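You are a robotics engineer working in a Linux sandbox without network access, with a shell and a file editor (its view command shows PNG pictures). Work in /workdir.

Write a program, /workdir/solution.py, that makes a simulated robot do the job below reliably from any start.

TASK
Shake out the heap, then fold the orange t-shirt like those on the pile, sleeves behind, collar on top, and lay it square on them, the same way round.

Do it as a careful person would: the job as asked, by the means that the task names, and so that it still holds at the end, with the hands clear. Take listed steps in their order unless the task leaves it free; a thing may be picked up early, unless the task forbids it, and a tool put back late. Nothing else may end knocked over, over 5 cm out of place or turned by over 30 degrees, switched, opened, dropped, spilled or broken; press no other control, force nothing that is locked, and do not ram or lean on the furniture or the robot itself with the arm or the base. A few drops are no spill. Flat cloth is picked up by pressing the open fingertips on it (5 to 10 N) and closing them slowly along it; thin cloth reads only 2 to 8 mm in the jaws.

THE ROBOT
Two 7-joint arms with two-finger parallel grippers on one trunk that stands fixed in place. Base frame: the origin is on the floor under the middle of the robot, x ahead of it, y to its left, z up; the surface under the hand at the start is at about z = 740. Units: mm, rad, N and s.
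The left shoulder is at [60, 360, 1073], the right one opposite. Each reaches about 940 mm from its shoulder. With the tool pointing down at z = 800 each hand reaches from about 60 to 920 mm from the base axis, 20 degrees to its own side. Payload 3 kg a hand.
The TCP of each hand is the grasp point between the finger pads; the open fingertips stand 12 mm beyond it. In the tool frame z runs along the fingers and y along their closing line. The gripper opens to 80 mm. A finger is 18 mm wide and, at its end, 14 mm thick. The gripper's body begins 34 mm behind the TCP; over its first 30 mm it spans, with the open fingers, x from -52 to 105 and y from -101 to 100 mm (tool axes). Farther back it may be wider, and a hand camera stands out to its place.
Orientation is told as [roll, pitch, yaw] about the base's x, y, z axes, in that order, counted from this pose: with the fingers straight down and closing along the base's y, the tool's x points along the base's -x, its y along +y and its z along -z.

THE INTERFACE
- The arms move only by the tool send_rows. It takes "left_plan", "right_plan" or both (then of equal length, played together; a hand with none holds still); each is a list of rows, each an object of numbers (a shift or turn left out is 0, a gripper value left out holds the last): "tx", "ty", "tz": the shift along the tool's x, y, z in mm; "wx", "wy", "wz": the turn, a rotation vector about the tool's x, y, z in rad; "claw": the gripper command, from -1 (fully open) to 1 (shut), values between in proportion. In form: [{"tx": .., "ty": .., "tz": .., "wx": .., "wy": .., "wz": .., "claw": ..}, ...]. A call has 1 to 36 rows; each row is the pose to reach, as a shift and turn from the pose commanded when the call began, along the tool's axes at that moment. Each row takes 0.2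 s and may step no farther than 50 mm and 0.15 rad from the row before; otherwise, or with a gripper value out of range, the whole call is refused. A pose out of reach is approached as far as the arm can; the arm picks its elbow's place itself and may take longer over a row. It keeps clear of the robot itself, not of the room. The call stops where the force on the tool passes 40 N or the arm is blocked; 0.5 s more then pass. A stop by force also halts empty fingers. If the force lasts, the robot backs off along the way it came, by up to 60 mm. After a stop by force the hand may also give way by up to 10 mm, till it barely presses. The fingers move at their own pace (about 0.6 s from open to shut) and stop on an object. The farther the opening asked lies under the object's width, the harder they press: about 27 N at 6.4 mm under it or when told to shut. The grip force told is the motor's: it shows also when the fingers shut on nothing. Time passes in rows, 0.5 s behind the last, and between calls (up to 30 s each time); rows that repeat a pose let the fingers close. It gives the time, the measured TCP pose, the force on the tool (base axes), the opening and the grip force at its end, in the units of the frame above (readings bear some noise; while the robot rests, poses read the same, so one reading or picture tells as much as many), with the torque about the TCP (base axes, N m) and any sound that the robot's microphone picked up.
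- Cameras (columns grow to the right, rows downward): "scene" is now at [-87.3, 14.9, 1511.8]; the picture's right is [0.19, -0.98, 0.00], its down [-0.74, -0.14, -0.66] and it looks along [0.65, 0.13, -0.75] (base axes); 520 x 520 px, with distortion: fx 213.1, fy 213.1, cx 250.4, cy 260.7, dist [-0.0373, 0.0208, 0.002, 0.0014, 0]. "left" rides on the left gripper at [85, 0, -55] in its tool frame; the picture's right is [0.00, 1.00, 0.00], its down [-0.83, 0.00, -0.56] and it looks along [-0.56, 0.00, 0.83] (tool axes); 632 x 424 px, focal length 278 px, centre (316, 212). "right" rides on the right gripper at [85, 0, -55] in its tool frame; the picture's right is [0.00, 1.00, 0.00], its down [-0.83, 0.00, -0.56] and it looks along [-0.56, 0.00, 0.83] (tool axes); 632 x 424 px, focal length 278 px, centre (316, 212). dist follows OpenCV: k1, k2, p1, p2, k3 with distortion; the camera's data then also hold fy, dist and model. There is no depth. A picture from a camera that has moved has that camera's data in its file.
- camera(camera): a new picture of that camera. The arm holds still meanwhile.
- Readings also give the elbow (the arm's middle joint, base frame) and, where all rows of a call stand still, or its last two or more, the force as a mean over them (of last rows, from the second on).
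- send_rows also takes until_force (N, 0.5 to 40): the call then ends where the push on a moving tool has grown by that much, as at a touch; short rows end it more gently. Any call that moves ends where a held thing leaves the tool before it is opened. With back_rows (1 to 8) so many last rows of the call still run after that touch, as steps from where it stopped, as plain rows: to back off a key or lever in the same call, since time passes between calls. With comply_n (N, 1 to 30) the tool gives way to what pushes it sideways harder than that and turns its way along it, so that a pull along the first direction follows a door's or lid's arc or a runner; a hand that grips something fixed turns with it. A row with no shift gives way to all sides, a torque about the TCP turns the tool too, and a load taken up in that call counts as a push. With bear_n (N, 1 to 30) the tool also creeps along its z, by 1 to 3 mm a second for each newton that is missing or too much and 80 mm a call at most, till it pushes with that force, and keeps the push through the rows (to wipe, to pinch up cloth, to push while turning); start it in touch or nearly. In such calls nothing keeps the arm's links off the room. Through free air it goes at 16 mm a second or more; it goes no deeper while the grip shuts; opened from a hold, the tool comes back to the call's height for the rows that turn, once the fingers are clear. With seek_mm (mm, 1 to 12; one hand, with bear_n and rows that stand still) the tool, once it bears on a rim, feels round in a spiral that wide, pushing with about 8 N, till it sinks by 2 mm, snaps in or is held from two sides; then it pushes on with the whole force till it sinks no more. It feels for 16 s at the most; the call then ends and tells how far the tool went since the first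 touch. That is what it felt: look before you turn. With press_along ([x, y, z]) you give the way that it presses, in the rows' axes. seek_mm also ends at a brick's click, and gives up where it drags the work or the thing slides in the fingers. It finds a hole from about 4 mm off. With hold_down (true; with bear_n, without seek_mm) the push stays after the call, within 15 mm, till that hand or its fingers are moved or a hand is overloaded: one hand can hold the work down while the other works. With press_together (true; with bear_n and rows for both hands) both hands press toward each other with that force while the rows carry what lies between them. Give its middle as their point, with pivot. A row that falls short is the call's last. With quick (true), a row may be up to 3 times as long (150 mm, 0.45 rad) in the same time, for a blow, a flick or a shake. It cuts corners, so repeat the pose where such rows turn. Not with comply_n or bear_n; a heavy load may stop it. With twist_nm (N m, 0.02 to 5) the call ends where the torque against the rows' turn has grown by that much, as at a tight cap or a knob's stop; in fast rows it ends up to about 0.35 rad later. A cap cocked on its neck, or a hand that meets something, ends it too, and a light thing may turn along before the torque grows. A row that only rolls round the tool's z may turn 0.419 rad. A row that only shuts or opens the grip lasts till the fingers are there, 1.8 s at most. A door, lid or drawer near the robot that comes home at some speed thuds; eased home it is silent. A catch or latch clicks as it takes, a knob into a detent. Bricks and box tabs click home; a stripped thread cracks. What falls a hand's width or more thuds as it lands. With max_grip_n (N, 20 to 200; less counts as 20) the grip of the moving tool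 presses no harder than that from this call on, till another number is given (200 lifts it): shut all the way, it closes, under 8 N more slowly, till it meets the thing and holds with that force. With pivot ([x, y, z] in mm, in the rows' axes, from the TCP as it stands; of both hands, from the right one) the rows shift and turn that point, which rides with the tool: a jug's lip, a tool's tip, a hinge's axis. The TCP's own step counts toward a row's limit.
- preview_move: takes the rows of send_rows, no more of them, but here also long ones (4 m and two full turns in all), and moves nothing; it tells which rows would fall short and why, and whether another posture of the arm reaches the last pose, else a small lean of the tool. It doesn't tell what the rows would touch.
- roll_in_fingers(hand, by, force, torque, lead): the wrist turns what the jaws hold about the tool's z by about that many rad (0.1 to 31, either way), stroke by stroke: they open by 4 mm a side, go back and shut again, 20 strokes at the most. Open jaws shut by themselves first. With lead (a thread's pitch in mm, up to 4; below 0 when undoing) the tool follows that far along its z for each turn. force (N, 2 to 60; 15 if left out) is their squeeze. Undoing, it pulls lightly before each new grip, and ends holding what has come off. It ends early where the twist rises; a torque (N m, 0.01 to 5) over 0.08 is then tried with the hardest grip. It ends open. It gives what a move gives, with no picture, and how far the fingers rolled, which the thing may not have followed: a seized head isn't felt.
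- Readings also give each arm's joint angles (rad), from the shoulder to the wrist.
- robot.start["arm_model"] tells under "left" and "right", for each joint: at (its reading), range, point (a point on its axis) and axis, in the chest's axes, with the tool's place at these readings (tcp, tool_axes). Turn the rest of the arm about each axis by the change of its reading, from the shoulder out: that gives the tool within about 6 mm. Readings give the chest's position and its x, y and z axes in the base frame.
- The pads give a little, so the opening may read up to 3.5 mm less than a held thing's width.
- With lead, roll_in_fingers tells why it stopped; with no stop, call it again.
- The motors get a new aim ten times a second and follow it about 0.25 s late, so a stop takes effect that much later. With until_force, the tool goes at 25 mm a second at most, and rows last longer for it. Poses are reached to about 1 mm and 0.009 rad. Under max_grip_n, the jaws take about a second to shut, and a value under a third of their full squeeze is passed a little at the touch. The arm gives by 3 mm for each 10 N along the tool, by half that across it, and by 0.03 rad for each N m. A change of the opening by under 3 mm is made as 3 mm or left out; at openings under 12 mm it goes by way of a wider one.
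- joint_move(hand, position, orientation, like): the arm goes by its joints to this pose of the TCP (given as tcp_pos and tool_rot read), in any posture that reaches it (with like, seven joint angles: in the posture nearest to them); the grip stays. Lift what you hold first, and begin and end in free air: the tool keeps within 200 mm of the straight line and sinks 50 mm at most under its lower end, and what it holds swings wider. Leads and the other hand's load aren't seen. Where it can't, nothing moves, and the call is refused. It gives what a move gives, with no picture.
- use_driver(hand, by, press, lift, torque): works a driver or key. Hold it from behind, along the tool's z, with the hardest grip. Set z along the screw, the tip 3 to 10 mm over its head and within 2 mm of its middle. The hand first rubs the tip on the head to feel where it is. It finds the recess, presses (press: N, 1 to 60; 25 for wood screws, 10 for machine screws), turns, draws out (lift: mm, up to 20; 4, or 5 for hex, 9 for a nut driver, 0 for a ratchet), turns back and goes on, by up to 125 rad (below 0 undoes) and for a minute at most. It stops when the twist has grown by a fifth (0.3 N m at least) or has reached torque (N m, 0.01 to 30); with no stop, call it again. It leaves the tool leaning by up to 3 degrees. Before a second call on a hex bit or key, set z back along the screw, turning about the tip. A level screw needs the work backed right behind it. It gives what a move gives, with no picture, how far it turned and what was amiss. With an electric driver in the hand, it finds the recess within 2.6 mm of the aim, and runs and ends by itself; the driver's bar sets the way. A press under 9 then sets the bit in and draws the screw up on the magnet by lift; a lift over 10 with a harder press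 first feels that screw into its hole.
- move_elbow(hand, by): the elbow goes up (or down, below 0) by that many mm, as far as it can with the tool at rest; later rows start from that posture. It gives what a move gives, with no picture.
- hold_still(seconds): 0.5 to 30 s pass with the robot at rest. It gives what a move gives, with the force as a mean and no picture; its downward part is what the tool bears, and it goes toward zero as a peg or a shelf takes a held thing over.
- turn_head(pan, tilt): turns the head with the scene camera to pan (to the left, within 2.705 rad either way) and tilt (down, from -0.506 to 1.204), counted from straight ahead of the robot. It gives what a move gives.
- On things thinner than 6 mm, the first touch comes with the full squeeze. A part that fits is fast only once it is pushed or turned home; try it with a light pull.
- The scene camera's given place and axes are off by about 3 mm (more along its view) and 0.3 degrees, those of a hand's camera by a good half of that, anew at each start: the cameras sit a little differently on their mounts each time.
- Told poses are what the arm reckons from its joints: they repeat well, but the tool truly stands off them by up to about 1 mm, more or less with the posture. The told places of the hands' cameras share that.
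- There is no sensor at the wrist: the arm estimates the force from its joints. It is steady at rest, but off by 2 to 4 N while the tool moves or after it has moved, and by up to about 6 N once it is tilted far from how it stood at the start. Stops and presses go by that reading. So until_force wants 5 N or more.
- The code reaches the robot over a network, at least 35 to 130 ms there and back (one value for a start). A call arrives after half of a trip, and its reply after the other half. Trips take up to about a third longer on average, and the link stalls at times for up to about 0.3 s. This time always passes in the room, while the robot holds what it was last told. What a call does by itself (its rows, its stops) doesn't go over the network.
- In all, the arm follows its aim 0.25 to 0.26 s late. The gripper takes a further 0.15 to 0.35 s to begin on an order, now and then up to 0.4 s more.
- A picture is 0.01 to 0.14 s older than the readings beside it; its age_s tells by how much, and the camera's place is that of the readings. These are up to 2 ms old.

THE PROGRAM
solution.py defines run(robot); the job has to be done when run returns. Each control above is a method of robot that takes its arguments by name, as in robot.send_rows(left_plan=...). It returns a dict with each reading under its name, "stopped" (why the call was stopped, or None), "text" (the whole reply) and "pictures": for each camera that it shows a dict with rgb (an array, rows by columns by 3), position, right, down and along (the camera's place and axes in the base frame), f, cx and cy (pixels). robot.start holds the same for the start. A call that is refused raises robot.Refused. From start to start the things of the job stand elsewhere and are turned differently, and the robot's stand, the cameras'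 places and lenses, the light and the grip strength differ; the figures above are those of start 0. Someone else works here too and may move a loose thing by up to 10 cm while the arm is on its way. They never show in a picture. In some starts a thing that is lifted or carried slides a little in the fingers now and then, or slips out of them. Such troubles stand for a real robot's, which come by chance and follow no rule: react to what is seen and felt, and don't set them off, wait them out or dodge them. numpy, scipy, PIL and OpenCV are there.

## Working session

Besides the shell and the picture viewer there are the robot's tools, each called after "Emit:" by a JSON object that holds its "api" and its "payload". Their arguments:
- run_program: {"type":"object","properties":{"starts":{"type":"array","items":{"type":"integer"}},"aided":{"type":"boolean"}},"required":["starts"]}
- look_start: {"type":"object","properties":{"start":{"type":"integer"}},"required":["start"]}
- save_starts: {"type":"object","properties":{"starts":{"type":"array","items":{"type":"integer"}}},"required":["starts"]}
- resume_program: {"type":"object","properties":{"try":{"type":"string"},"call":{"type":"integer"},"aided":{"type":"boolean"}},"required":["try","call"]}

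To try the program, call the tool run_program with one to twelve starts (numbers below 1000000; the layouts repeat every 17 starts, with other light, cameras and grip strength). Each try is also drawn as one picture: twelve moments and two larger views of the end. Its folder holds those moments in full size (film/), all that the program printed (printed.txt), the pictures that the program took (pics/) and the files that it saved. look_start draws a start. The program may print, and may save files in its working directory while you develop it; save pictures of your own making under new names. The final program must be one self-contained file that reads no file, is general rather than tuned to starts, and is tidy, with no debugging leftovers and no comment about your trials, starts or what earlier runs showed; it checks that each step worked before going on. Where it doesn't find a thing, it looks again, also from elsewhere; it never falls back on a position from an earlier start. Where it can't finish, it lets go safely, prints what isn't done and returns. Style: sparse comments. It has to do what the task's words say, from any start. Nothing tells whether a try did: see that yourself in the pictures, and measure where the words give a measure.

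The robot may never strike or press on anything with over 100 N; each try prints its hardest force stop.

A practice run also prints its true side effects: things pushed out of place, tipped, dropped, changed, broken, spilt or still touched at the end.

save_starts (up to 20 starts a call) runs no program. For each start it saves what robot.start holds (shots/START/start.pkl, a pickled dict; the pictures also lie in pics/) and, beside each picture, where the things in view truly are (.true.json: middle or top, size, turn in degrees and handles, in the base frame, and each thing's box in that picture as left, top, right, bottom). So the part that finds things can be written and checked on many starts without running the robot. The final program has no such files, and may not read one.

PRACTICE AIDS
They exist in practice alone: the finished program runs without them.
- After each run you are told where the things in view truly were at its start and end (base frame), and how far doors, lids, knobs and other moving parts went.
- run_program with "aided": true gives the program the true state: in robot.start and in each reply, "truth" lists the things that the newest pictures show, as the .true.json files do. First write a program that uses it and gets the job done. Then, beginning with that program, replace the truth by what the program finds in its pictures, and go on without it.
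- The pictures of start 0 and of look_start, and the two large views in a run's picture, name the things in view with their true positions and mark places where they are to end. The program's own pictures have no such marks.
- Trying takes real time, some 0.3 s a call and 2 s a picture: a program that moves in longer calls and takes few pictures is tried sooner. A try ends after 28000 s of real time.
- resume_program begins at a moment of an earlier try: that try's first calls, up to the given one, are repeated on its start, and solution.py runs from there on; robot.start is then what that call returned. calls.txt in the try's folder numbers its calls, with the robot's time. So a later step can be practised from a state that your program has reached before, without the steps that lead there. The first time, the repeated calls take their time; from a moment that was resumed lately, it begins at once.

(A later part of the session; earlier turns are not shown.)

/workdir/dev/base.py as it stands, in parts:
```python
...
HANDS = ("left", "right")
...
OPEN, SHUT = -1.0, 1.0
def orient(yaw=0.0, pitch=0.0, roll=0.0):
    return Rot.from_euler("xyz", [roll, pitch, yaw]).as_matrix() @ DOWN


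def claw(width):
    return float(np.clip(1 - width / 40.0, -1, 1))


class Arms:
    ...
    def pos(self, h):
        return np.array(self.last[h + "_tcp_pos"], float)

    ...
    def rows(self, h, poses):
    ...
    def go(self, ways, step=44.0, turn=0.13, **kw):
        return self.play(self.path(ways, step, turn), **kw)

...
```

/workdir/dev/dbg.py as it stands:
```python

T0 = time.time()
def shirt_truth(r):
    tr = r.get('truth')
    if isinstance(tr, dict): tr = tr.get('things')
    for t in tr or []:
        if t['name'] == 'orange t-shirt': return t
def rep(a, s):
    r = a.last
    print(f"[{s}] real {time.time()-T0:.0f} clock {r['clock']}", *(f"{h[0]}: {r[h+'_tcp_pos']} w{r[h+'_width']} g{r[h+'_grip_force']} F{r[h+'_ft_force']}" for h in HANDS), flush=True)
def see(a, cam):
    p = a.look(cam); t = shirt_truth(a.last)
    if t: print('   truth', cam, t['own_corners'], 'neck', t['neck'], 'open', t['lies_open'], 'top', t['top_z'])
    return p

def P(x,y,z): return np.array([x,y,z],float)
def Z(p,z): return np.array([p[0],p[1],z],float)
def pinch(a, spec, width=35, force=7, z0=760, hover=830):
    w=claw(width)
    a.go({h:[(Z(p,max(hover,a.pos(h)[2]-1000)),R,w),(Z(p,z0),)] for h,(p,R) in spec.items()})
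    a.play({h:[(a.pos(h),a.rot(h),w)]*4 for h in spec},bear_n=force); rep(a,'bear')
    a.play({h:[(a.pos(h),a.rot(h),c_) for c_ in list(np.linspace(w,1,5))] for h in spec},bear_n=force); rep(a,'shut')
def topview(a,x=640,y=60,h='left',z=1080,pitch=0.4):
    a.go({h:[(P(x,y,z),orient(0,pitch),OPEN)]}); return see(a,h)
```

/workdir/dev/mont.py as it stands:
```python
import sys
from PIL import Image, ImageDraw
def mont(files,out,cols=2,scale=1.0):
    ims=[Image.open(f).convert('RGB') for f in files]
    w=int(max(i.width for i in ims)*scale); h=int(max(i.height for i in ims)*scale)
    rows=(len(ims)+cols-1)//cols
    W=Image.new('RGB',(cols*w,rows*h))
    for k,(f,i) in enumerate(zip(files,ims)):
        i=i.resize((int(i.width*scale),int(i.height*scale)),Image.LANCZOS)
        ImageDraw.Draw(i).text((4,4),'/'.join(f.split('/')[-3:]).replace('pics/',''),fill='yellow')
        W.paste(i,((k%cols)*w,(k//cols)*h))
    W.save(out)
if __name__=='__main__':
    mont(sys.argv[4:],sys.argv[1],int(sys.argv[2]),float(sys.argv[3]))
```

View /workdir/v/a.png

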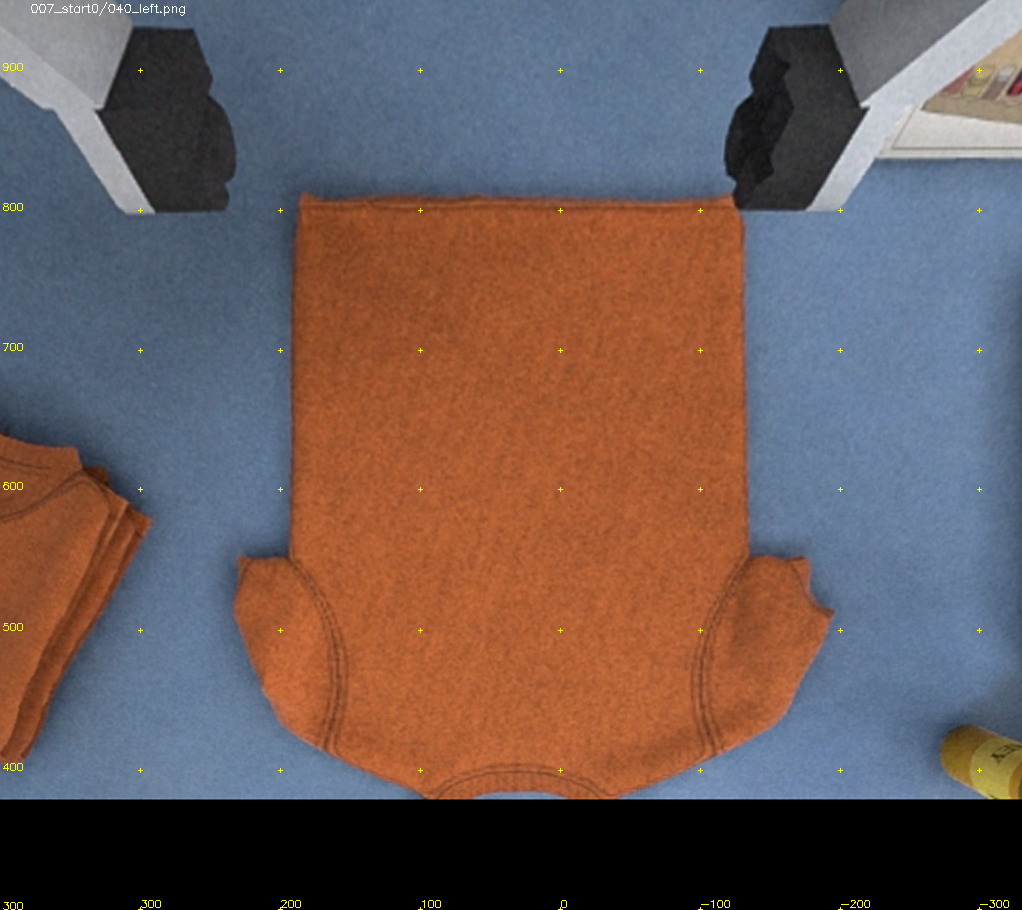

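View /workdir/v/m.png

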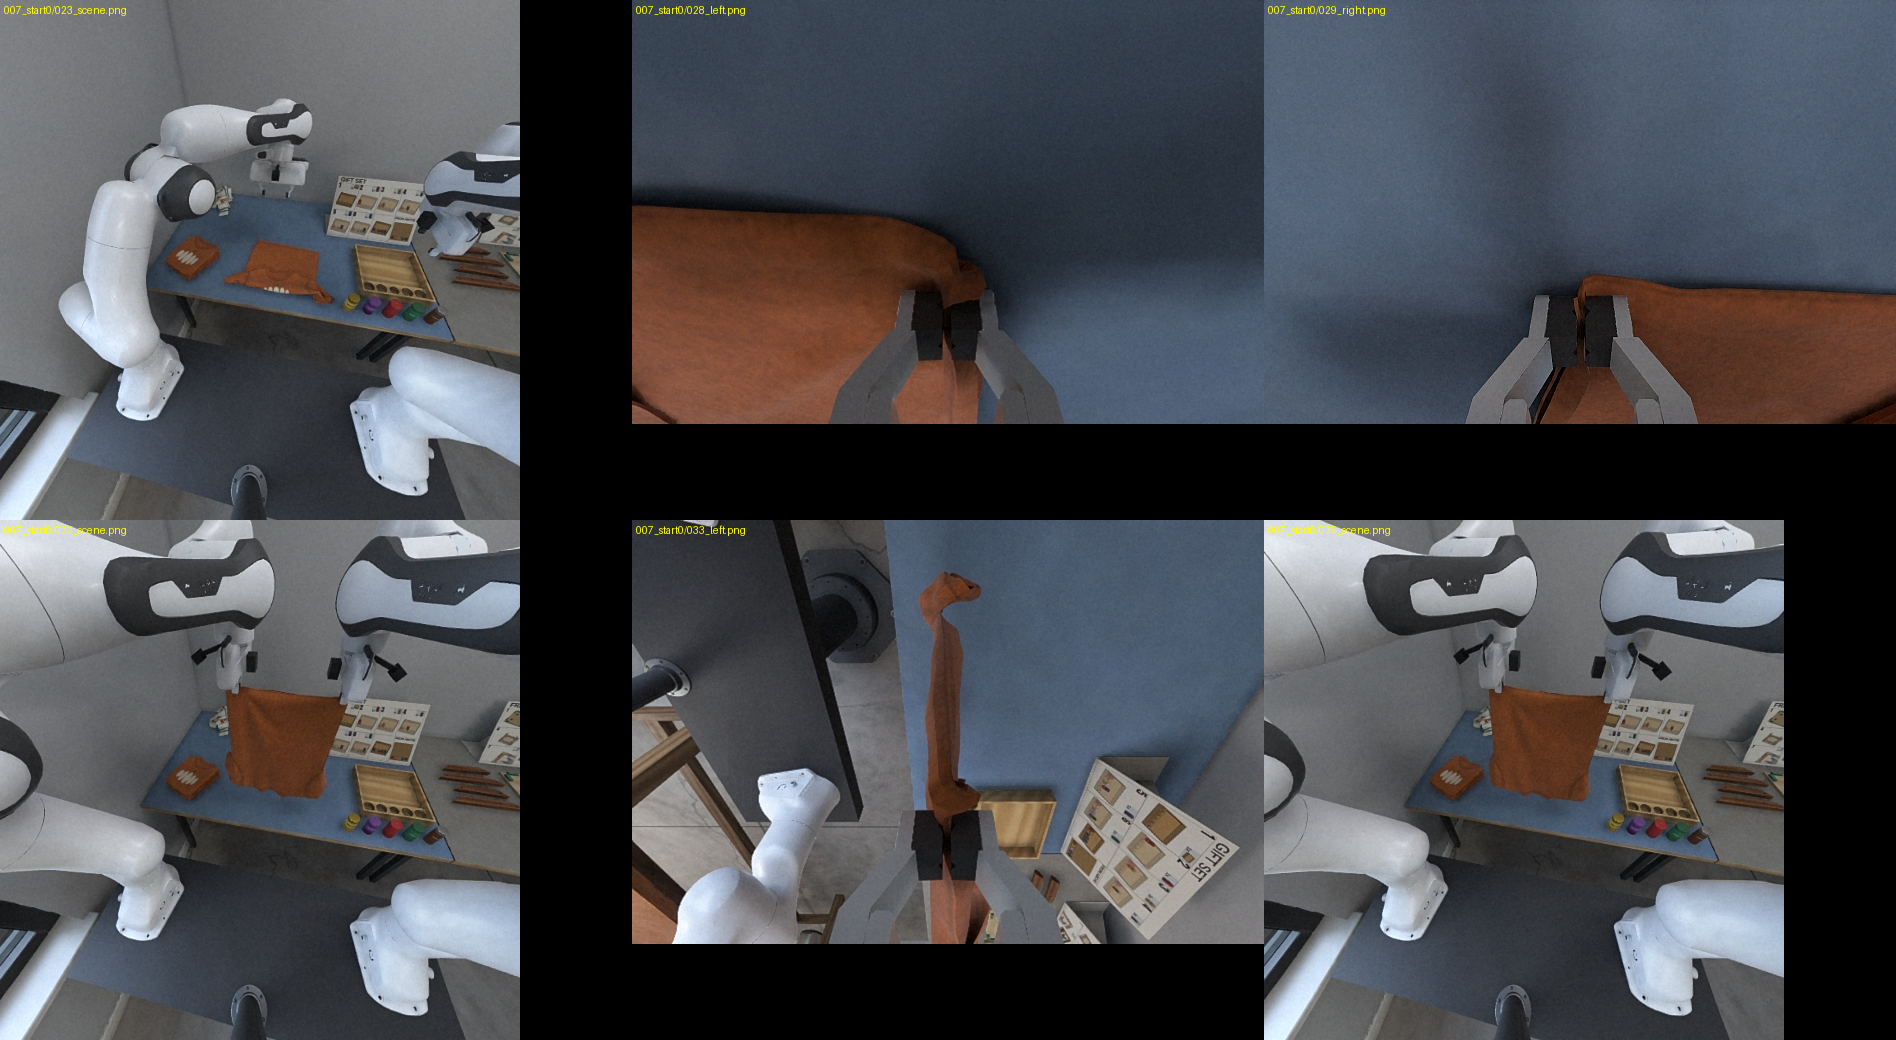

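```bash
cd /workdir; cat > dev/e5.py <<'EOF'

def arc(p,q,hgt,zend,n=6,z0=754):
    out=[]
    for s in np.linspace(0,1,n+1)[1:]:
        t=(1-math.cos(math.pi*s))/2*0.5+0.5*s
        out.append((Z(np.array(p)+t*(np.array(q)-np.array(p)), z0+(zend-z0)*s+hgt*math.sin(math.pi*s)),))
    return out
def run(robot):
    a = Arms(robot)
    R0=orient(0)
    a.go({'left':[(P(640,250,1000),R0)]})
    pl,pr=(785,182),(500,-180)
    pinch(a,{'left':(pl,R0),'right':(pr,orient(math.pi))},width=35,hover=860)
    a.go({'left':arc(pl,(785,72),35,768),'right':arc(pr,(500,45),70,770)}); rep(a,'fold')
    see(a,'scene');see(a,'left');see(a,'right')
    a.go({h:[(None,None,claw(30))] for h in HANDS}); rep(a,'open')
    a.go({'left':[([785,72,850],),([600,150,1000],),([610,60,1080],orient(0,0.45),OPEN)],'right':[([500,45,850],),([500,-200,900],),([450,-400,1100],orient(0),OPEN)]}); rep(a,'up')
    see(a,'left')
EOF
cat dev/base.py dev/dbg.py dev/e5.py > solution.py; tail -1 runs/007*/calls.txt
```

```text
31 58.5 s camera
```

Emit:
{"api": "resume_program", "payload": {"try": "runs/007_start0", "call": 31, "aided": true}}

```text
start 0: the program ran to its end; ended at 79 s after 11 calls; force stops 0; side effects: none; picture: runs/008_start0/film.png
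truly, at the start (base frame, mm): orange t-shirt middle [534.0, 140.0, 772.0], its own corners (two of the hem, then the upper outer ends) [[456.0, 155.0, 741.0], [528.0, 145.0, 741.0], [558.0, 33.0, 741.0], [499.0, 228.0, 741.0]], the middle of its top edge [610.0, 98.0, 745.0], 21% lying open; folded orange t-shirt middle [546.0, 414.0, 771.0], turned -113.0 degrees; folded orange t-shirt middle [541.0, 412.0, 750.0], turned -116.0 degrees; honey jar middle [411.0, -295.0, 777.0], turned 0.0 degrees; jam jar middle [411.0, -371.0, 777.0], turned 0.0 degrees; gift crate middle [610.0, -485.0, 763.0], turned -90.0 degrees
truly, at the end (base frame, mm): orange t-shirt middle [585.0, 48.0, 748.0], its own corners (two of the hem, then the upper outer ends) [[806.0, 82.0, 752.0], [762.0, -129.0, 756.0], [504.0, 18.0, 752.0], [539.0, 178.0, 747.0]], the middle of its top edge [393.0, 31.0, 742.0], 64% lying open; honey jar middle [411.0, -295.0, 777.0], turned 0.0 degrees; jam jar middle [411.0, -371.0, 777.0], turned 0.0 degrees; pillar candle middle [411.0, -447.0, 781.0], turned 0.0 degrees; tea tin middle [411.0, -523.0, 780.0], turned 0.0 degrees; gift crate middle [610.0, -485.0, 763.0], turned -90.0 degrees; cinnamon tin middle [411.0, -599.0, 782.0], turned 0.0 degrees; folded orange t-shirt middle [546.0, 414.0, 771.0], turned -113.0 degrees; folded orange t-shirt middle [541.0, 412.0, 750.0], turned -116.0 degrees
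[bear] real 154 clock 66.1 l: [785.8, 182.0, 754.3] w34.9 g0.0 F[-0.8, -2.5, 5.3] r: [498.7, -180.7, 756.0] w34.6 g0.0 F[1.3, 1.3, 6.4]
[shut] real 172 clock 69.0 l: [786.3, 180.6, 754.5] w2.9 g20.0 F[1.1, -4.0, 7.8] r: [499.8, -179.9, 755.9] w2.7 g19.6 F[0.8, 5.5, 6.3]
[fold] real 188 clock 71.8 l: [784.3, 73.3, 764.5] w2.7 g19.8 F[-0.2, -2.4, 2.3] r: [497.6, 44.9, 765.3] w2.7 g19.0 F[-0.9, 1.4, -0.6]
   truth scene [[809.0, 79.0, 754.0], [762.0, -126.0, 762.0], [502.0, 29.0, 750.0], [539.0, 177.0, 747.0]] neck [393.0, 31.0, 742.0] open 0.63 top 779.0
   truth left [[809.0, 79.0, 754.0], [762.0, -126.0, 762.0], [502.0, 29.0, 750.0], [539.0, 177.0, 747.0]] neck [393.0, 31.0, 742.0] open 0.63 top 779.0
   truth right [[809.0, 79.0, 754.0], [762.0, -126.0, 762.0], [502.0, 29.0, 750.0], [539.0, 177.0, 747.0]] neck [393.0, 31.0, 742.0] open 0.63 top 779.0
[open] real 205 clock 73.6 l: [784.2, 73.6, 763.1] w29.8 g0.0 F[0.3, -2.4, 1.2] r: [498.0, 43.6, 765.4] w29.8 g0.0 F[-1.4, 1.7, -1.6]
[up] real 216 clock 79.1 l: [605.5, 104.2, 1041.6] w79.6 g0.0 F[0.2, -2.7, 0.3] r: [473.7, -300.1, 1001.2] w79.8 g0.1 F[0.0, 2.3, -0.9]
   truth left [[806.0, 82.0, 752.0], [762.0, -129.0, 756.0], [504.0, 18.0, 752.0], [539.0, 178.0, 747.0]] neck [393.0, 31.0, 742.0] open 0.64 top 771.0
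```

```bash
cd /workdir; ls runs/008*/pics; python3 dev/tv.py v/a.png 1 1.4 300,950,-330,400 $(ls runs/008*/pics/*left.png | tail -1); python3 dev/mont.py v/m.png 3 1 $(ls runs/008*/pics/*.png | tail -4 | head -3)
```

```text
043_left.json
043_left.png
051_scene.json
051_scene.png
052_left.json
052_left.png
053_right.json
053_right.png
057_left.json
057_left.png
```

View /workdir/v/a.png

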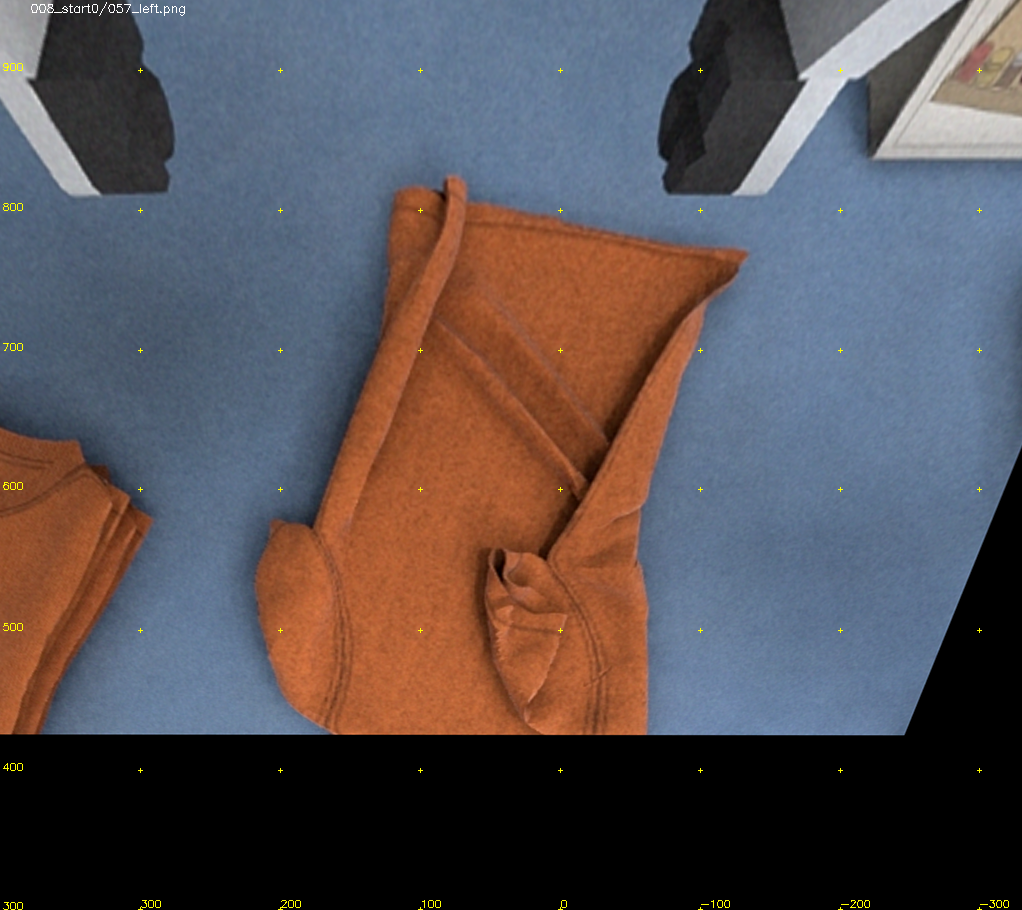

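View /workdir/v/m.png

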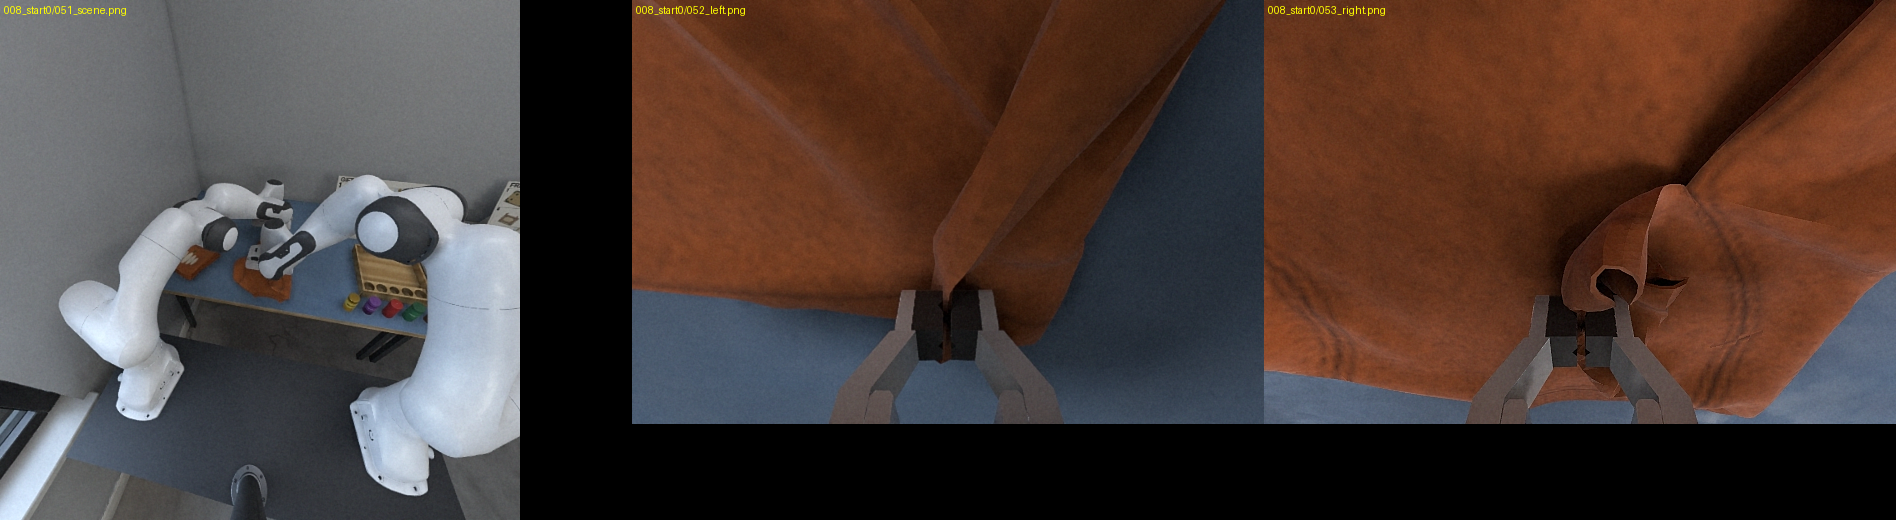

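```bash
cd /workdir; cat > dev/e6.py <<'EOF'

def run(robot):
    a = Arms(robot)
    # right hand looks level at the left hand
    RH=orient(math.pi/2,-0.97)
    a.go({'left':[(P(550,200,1000),orient(0))],'right':[(P(550,-100,1080),RH)]}); rep(a,'a'); see(a,'right')
    a.go({'left':[(P(550,200,1000),orient(-math.pi/2))]}); rep(a,'a'); see(a,'right')
    a.go({'left':[(P(550,200,1000),orient(-math.pi/2),SHUT)]}); rep(a,'a'); see(a,'right')
    a.go({'right':[(P(480,150,800),RH,OPEN)],'left':[(P(600,400,1100),orient(0),OPEN)]}) if 0 else None
    a.go({'left':[(P(600,400,1100),orient(0),OPEN)],'right':[(P(500,-250,1100),orient(0))]})
    a.go({'left':[(P(380,480,860),orient(-0.4,-0.3))]}); see(a,'left')
    def pv(name,L,R):
        t0=time.time()
        plans={'left_plan':a.rows('left',[(p,r,None) for p,r in L]),'right_plan':a.rows('right',[(p,r,None) for p,r in R])}
        r=robot.preview_move(**plans); print(name,round(time.time()-t0,1),{k:v for k,v in r.items() if k not in('truth','pictures')})
    a.go({'left':[(P(450,300,1000),orient(0))],'right':[(P(700,-250,1000),orient(0))]})
    for t in (0,-0.35):
        pv('P right %s'%t,[(P(520,-150,900),orient(0,t)),(P(520,-150,755),orient(0,t)),(P(520,-90,800),orient(0,t)),(P(520,-35,765),orient(0,t))],
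           [(P(815,-185,900),orient(0,-0.3)),(P(815,-185,755),orient(0,-0.3)),(P(815,-70,830),orient(0,-0.35)),(P(815,45,770),orient(0.3,-0.4))])
    pv('half',[(P(520,80,900),orient(-math.pi/2)),(P(520,80,755),orient(-math.pi/2)),(P(400,80,900),orient(-math.pi/2)),(P(750,80,770),orient(-math.pi/2))],
           [(P(520,-80,900),orient(math.pi/2)),(P(520,-80,755),orient(math.pi/2)),(P(400,-80,900),orient(math.pi/2)),(P(750,-80,770),orient(math.pi/2))])
EOF
cat dev/base.py dev/dbg.py dev/e6.py > solution.py
```

```text
(no output)
```

Emit:
{"api": "run_program", "payload": {"starts": [0]}}

```text
start 0: the program ran to its end; ended at 18 s after 13 calls; force stops 0; side effects: none; picture: runs/009_start0/film.png
truly, at the start (base frame, mm): orange t-shirt middle [534.0, 140.0, 772.0], its own corners (two of the hem, then the upper outer ends) [[456.0, 155.0, 741.0], [528.0, 145.0, 741.0], [558.0, 33.0, 741.0], [499.0, 228.0, 741.0]], the middle of its top edge [610.0, 98.0, 745.0], 21% lying open; folded orange t-shirt middle [546.0, 414.0, 771.0], turned -113.0 degrees; folded orange t-shirt middle [541.0, 412.0, 750.0], turned -116.0 degrees; honey jar middle [411.0, -295.0, 777.0], turned 0.0 degrees; jam jar middle [411.0, -371.0, 777.0], turned 0.0 degrees; gift crate middle [610.0, -485.0, 763.0], turned -90.0 degrees
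truly, at the end (base frame, mm): orange t-shirt middle [534.0, 140.0, 772.0], its own corners (two of the hem, then the upper outer ends) [[456.0, 155.0, 741.0], [528.0, 145.0, 741.0], [558.0, 33.0, 741.0], [499.0, 228.0, 741.0]], the middle of its top edge [610.0, 98.0, 745.0], 21% lying open; folded orange t-shirt middle [546.0, 414.0, 771.0], turned -113.0 degrees; folded orange t-shirt middle [541.0, 412.0, 750.0], turned -116.0 degrees; leaflet middle [934.0, -435.0, 873.0], turned -90.0 degrees; gift crate middle [610.0, -485.0, 763.0], turned -90.0 degrees; honey jar middle [411.0, -295.0, 777.0], turned 0.0 degrees; jam jar middle [411.0, -371.0, 777.0], turned 0.0 degrees; pillar candle middle [411.0, -447.0, 781.0], turned 0.0 degrees
[a] real 4 clock 3.4 l: [549.7, 200.1, 1000.1] w80.0 g0.0 F[1.8, -3.3, -0.6] r: [549.8, -100.3, 1080.5] w80.0 g0.1 F[1.8, 2.4, -1.1]
[a] real 8 clock 6.8 l: [549.8, 199.9, 1000.2] w80.0 g0.1 F[-1.0, -1.6, -1.9] r: [549.9, -100.4, 1080.2] w80.0 g0.0 F[1.9, 2.5, -1.0]
[a] real 11 clock 8.3 l: [550.2, 200.1, 1000.0] w0.0 g21.3 F[-1.5, -2.4, -1.7] r: [550.0, -100.4, 1080.2] w80.0 g0.1 F[1.9, 2.5, -1.1]
P right 0 2.5 {'stopped': None, 'text': 'right hand would fall short: row 4 (row 4: the arm would meet the other arm; short by 95.0 mm and 0.227 rad; another posture of the arm reaches the last pose)', 'right hand would fall short': 'row 4 (row 4: the arm would meet the other arm; short by 95.0 mm and 0.227 rad; another posture of the arm reaches the last pose)'}
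P right -0.35 0.5 {'stopped': None, 'text': 'every row is in reach', 'every row is in reach': ''}
half 0.5 {'stopped': None, 'text': 'every row is in reach', 'every row is in reach': ''}
```

```bash
cd /workdir; python3 dev/mont.py v/m.png 2 1.4 $(ls runs/009*/pics/*.png | tail -4)
```

```text
(no output)
```

View /workdir/v/m.png

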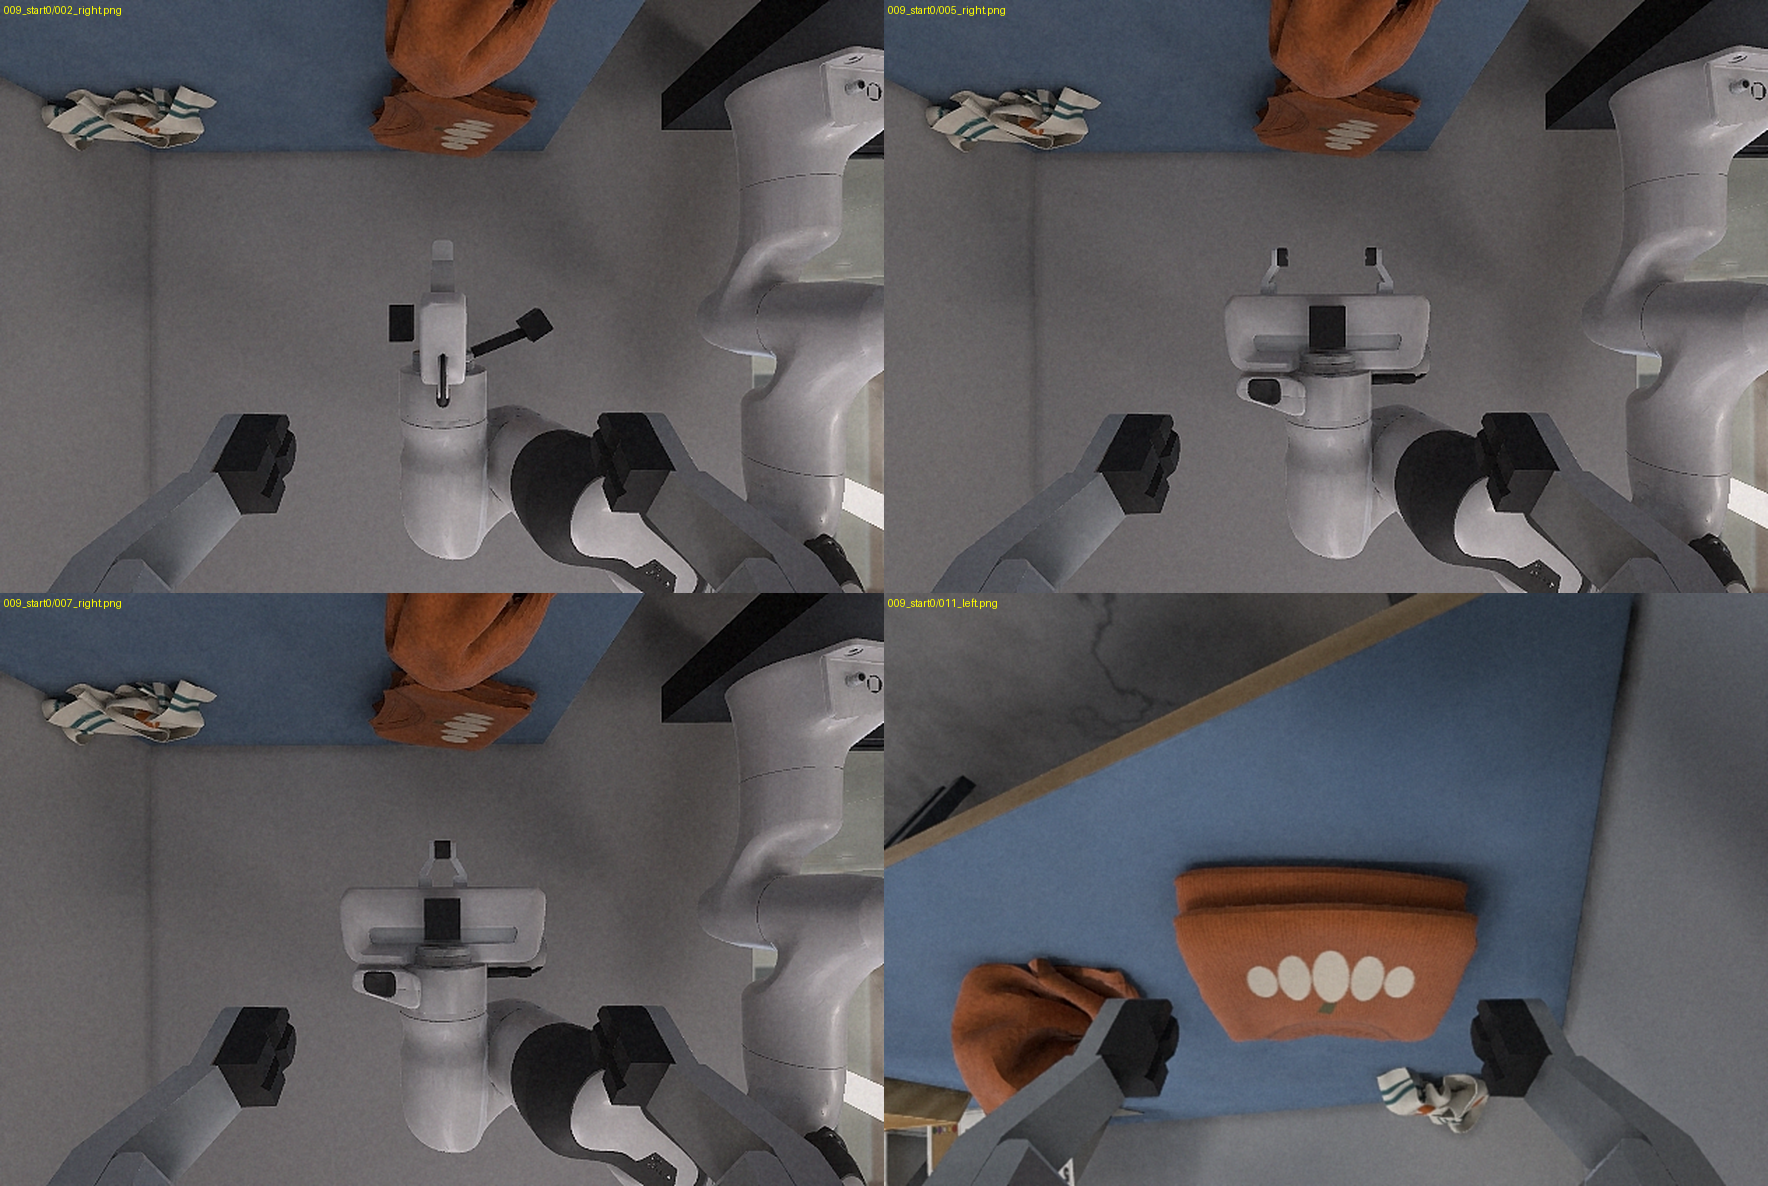

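```bash
cd /workdir; cat >> dev/dbg.py <<'EOF'
def arc(p,q,hgt,zend,n=6,z0=754,R0=None,R1=None):
    out=[]
    for s in np.linspace(0,1,n+1)[1:]:
        t=(1-math.cos(math.pi*s))/2*0.5+0.5*s
        R=None if R1 is None else R0@Rot.from_rotvec(s*Rot.from_matrix(R0.T@R1).as_rotvec()).as_matrix()
        out.append((Z(np.array(p)+t*(np.array(q)-np.array(p)), z0+(zend-z0)*s+hgt*math.sin(math.pi*s)),R))
    return out
EOF
cat > dev/e7.py <<'EOF'

def run(robot):
    a = Arms(robot)
    RF=orient(0,-0.15); RN=orient(0,-0.35)
    for far,near,pf,qf,pn,qn,sg in (('right','left',(785,-125),(785,-8),(475,-169),(475,33),1),('left','right',(785,182),(785,68),(475,217),(475,37),-1)):
        a.go({far:[(P(700,-sg*250,1000),RF)],near:[(P(450,sg*150,950),RN)]}); rep(a,'pre')
        a.go({far:[(Z(pf,880),RF)],near:[(Z(pn,880),RN)]}); rep(a,'pre')
        pinch(a,{far:(pf,RF),near:(pn,RN)},width=30,hover=800)
        see(a,far); see(a,near)
        a.go({far:arc(pf,qf,38,766),near:arc(pn,qn,75,769)}); rep(a,'fold')
        a.go({h:[(None,None,claw(26))] for h in HANDS}); rep(a,'open')
        a.go({h:[(a.pos(h)+P(0,sg*22,2),),(a.pos(h)+P(0,sg*25,80),)] for h in HANDS})
        a.go({'left':[(P(520,250,950),orient(0))],'right':[(P(520,-250,950),orient(0))]}); rep(a,'apart')
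        a.go({'right':[(P(450,-380,1050),orient(0))]})
        topview(a,610,60,pitch=0.5)
EOF
cat dev/base.py dev/dbg.py dev/e7.py > solution.py
```

```text
(no output)
```

Emit:
{"api": "resume_program", "payload": {"try": "runs/007_start0", "call": 31, "aided": true}}

```text
start 0: the program ran to its end; ended at 108 s after 28 calls; force stops 0; side effects: none; picture: runs/010_start0/film.png
truly, at the start (base frame, mm): orange t-shirt middle [534.0, 140.0, 772.0], its own corners (two of the hem, then the upper outer ends) [[456.0, 155.0, 741.0], [528.0, 145.0, 741.0], [558.0, 33.0, 741.0], [499.0, 228.0, 741.0]], the middle of its top edge [610.0, 98.0, 745.0], 21% lying open; folded orange t-shirt middle [546.0, 414.0, 771.0], turned -113.0 degrees; folded orange t-shirt middle [541.0, 412.0, 750.0], turned -116.0 degrees; honey jar middle [411.0, -295.0, 777.0], turned 0.0 degrees; jam jar middle [411.0, -371.0, 777.0], turned 0.0 degrees; gift crate middle [610.0, -485.0, 763.0], turned -90.0 degrees
truly, at the end (base frame, mm): orange t-shirt middle [592.0, 51.0, 747.0], its own corners (two of the hem, then the upper outer ends) [[808.0, 71.0, 751.0], [812.0, 13.0, 758.0], [497.0, -2.0, 753.0], [540.0, 178.0, 747.0]], the middle of its top edge [392.0, 30.0, 742.0], 62% lying open; jam jar middle [411.0, -371.0, 777.0], turned 0.0 degrees; pillar candle middle [411.0, -447.0, 781.0], turned 0.0 degrees; honey jar middle [411.0, -295.0, 777.0], turned 0.0 degrees; tea tin middle [411.0, -523.0, 780.0], turned 0.0 degrees; gift crate middle [610.0, -485.0, 763.0], turned -90.0 degrees; cinnamon tin middle [411.0, -599.0, 782.0], turned 0.0 degrees
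 -169.4, 757.5] w30.0 g0.6 F[1.4, -2.1, 7.4] r: [787.3, -124.3, 755.2] w29.8 g0.1 F[-1.5, 0.4, 6.5]
[shut] real 58 clock 73.1 l: [477.8, -169.2, 757.7] w2.1 g26.7 F[0.9, -2.6, 6.9] r: [788.0, -123.6, 755.3] w2.5 g23.6 F[0.2, 2.4, 7.8]
   truth right [[808.0, 167.0, 744.0], [805.0, -134.0, 747.0], [501.0, -162.0, 741.0], [523.0, 190.0, 747.0]] neck [389.0, 16.0, 742.0] open 0.95 top 769.0
   truth left [[808.0, 167.0, 744.0], [805.0, -134.0, 747.0], [501.0, -162.0, 741.0], [523.0, 190.0, 747.0]] neck [389.0, 16.0, 742.0] open 0.95 top 769.0
[fold] real 77 clock 75.4 l: [474.5, 32.8, 765.7] w2.1 g27.2 F[1.0, -4.3, 1.8] r: [783.6, -8.8, 761.2] w2.5 g23.6 F[-0.4, 1.4, 0.7]
[open] real 85 clock 76.6 l: [474.7, 33.2, 765.7] w26.0 g0.1 F[1.1, -3.4, 1.4] r: [783.5, -9.1, 759.3] w25.4 g0.0 F[1.2, 1.3, -1.3]
[apart] real 94 clock 80.5 l: [520.6, 250.0, 950.3] w26.0 g0.1 F[-1.9, -1.2, -2.3] r: [519.4, -249.7, 948.0] w25.4 g0.1 F[1.0, 2.3, -2.9]
   truth left [[808.0, 167.0, 744.0], [808.0, 2.0, 758.0], [493.0, 5.0, 754.0], [523.0, 190.0, 747.0]] neck [388.0, 18.0, 742.0] open 0.73 top 773.0
[pre] real 102 clock 87.2 l: [699.4, 250.5, 1000.0] w79.8 g0.0 F[-0.3, -2.3, 0.4] r: [450.7, -150.1, 950.1] w25.4 g0.1 F[0.3, 1.5, 0.0]
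[pre] real 106 clock 90.5 l: [785.1, 181.5, 879.9] w79.8 g0.1 F[0.0, -1.5, 0.0] r: [476.1, 216.7, 882.0] w25.4 g0.1 F[-0.3, 0.5, -2.0]
[bear] real 124 clock 94.4 l: [787.4, 181.3, 754.7] w30.2 g0.0 F[-0.5, -1.1, 7.1] r: [476.7, 218.3, 756.7] w29.6 g0.1 F[0.4, 0.3, 7.5]
[shut] real 135 clock 96.5 l: [788.1, 180.5, 755.2] w1.9 g18.1 F[2.1, -3.4, 7.0] r: [477.2, 217.8, 756.9] w0.0 g21.2 F[1.8, -1.6, 7.5]
   truth left [[814.0, 175.0, 743.0], [811.0, 14.0, 758.0], [496.0, 15.0, 754.0], [522.0, 201.0, 747.0]] neck [392.0, 30.0, 742.0] open 0.72 top 773.0
   truth right [[814.0, 175.0, 743.0], [811.0, 14.0, 758.0], [496.0, 15.0, 754.0], [522.0, 201.0, 747.0]] neck [392.0, 30.0, 742.0] open 0.72 top 773.0
[fold] real 149 clock 98.7 l: [784.4, 68.8, 760.8] w1.9 g18.1 F[-0.2, -1.6, -3.3] r: [476.1, 36.8, 764.4] w0.0 g20.9 F[1.5, 2.2, -2.0]
[open] real 157 clock 100.0 l: [783.6, 68.9, 760.4] w25.8 g0.1 F[0.4, -2.5, -3.6] r: [475.9, 36.7, 763.9] w26.0 g0.1 F[1.3, 2.2, -2.0]
[apart] real 166 clock 103.9 l: [519.5, 249.6, 950.8] w25.8 g0.1 F[-1.2, -1.8, 1.3] r: [520.3, -248.5, 951.5] w26.0 g0.0 F[1.0, 2.9, -0.2]
   truth left [[808.0, 71.0, 751.0], [812.0, 13.0, 758.0], [497.0, -2.0, 753.0], [540.0, 178.0, 747.0]] neck [392.0, 30.0, 742.0] open 0.62 top 773.0
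```

```bash
cd /workdir; ls runs/010*/pics/*.png; tail -1 runs/010*/calls.txt; F=($(ls runs/010*/pics/*.png)); python3 dev/tv.py v/a.png 2 1.6 330,880,-220,300 ${F[3]} ${F[6]}; python3 dev/mont.py v/m.png 2 1 ${F[1]} ${F[2]} ${F[4]} ${F[5]}
```

```text
runs/010_start0/pics/044_left.png
runs/010_start0/pics/052_right.png
runs/010_start0/pics/053_left.png
runs/010_start0/pics/061_left.png
runs/010_start0/pics/069_left.png
runs/010_start0/pics/070_right.png
runs/010_start0/pics/079_left.png
59 108.3 s camera
```

View /workdir/v/a.png

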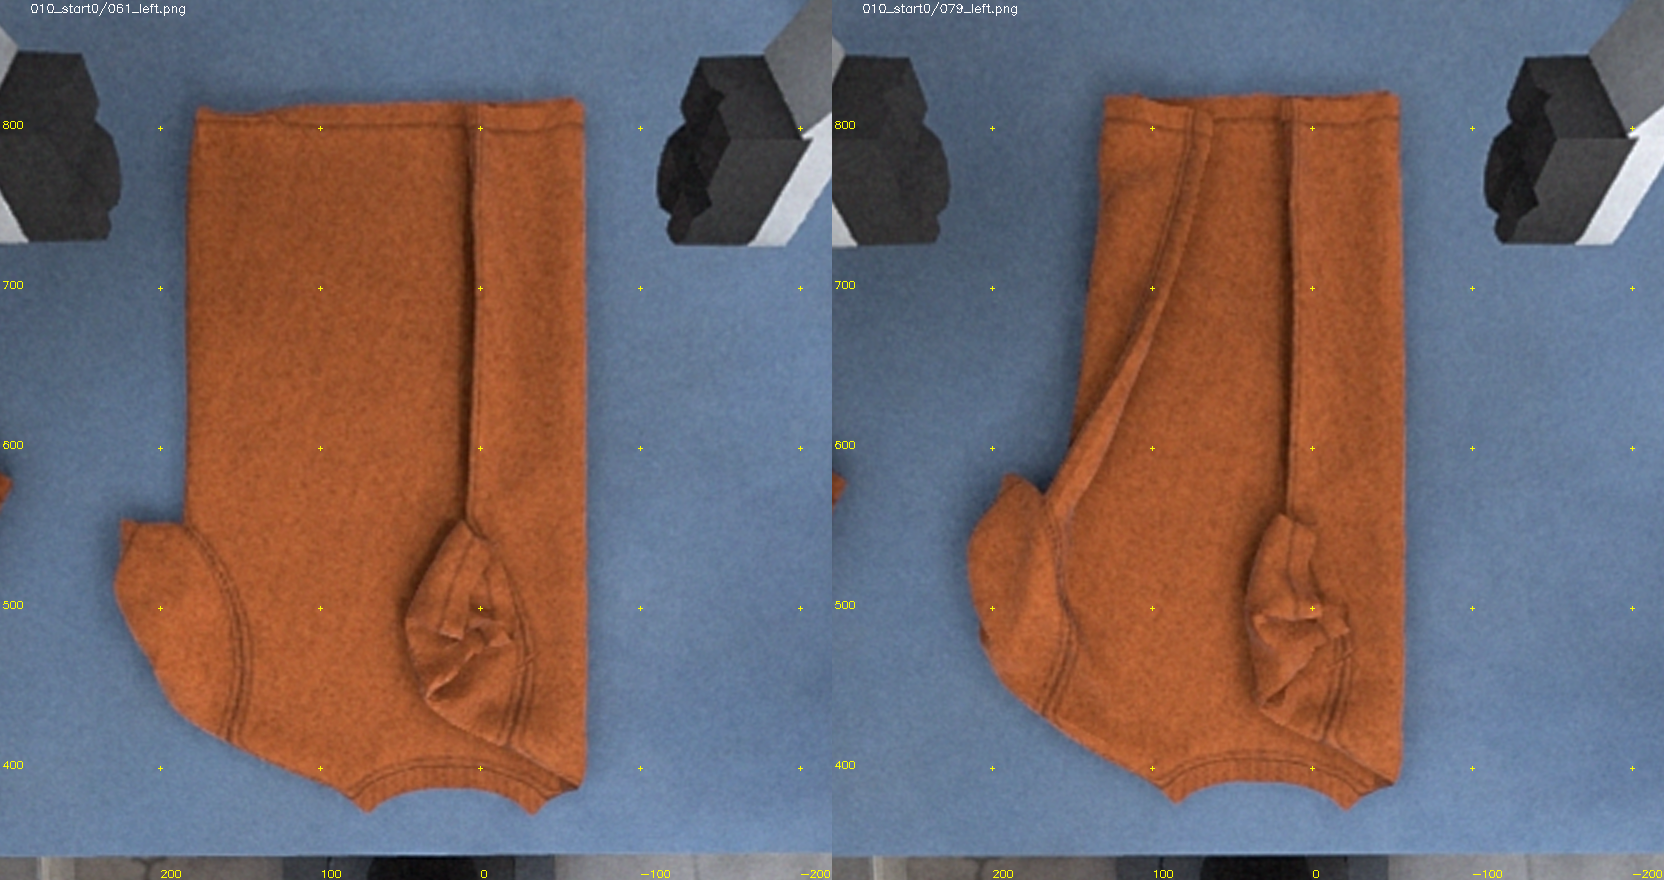

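View /workdir/v/m.png

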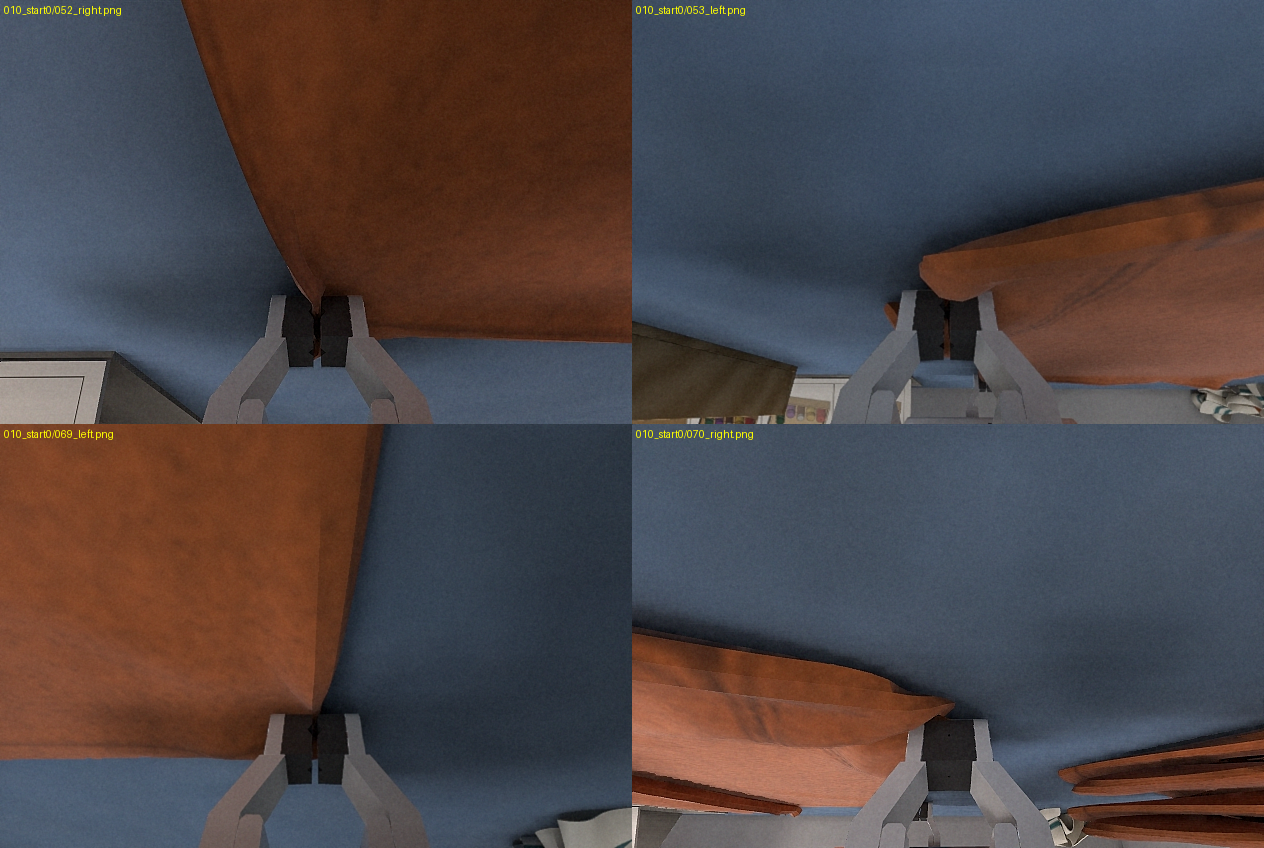

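```bash
cd /workdir; sed -n 32,60p runs/010*/calls.txt
```

```text
32 62.5 s send_rows
33 64.7 s send_rows
34 66.4 s send_rows
35 67.8 s send_rows
36 73.1 s send_rows
37 73.2 s camera
38 73.3 s camera
39 75.4 s send_rows
40 76.6 s send_rows
41 78.0 s send_rows
42 80.5 s send_rows
43 82.3 s send_rows
44 84.5 s send_rows
45 84.7 s camera
46 87.2 s send_rows
47 90.5 s send_rows
48 93.0 s send_rows
49 94.4 s send_rows
50 96.5 s send_rows
51 96.6 s camera
52 96.7 s camera
53 98.7 s send_rows
54 100.0 s send_rows
55 101.3 s send_rows
56 103.9 s send_rows
57 106.3 s send_rows
58 108.1 s send_rows
59 108.3 s camera
```

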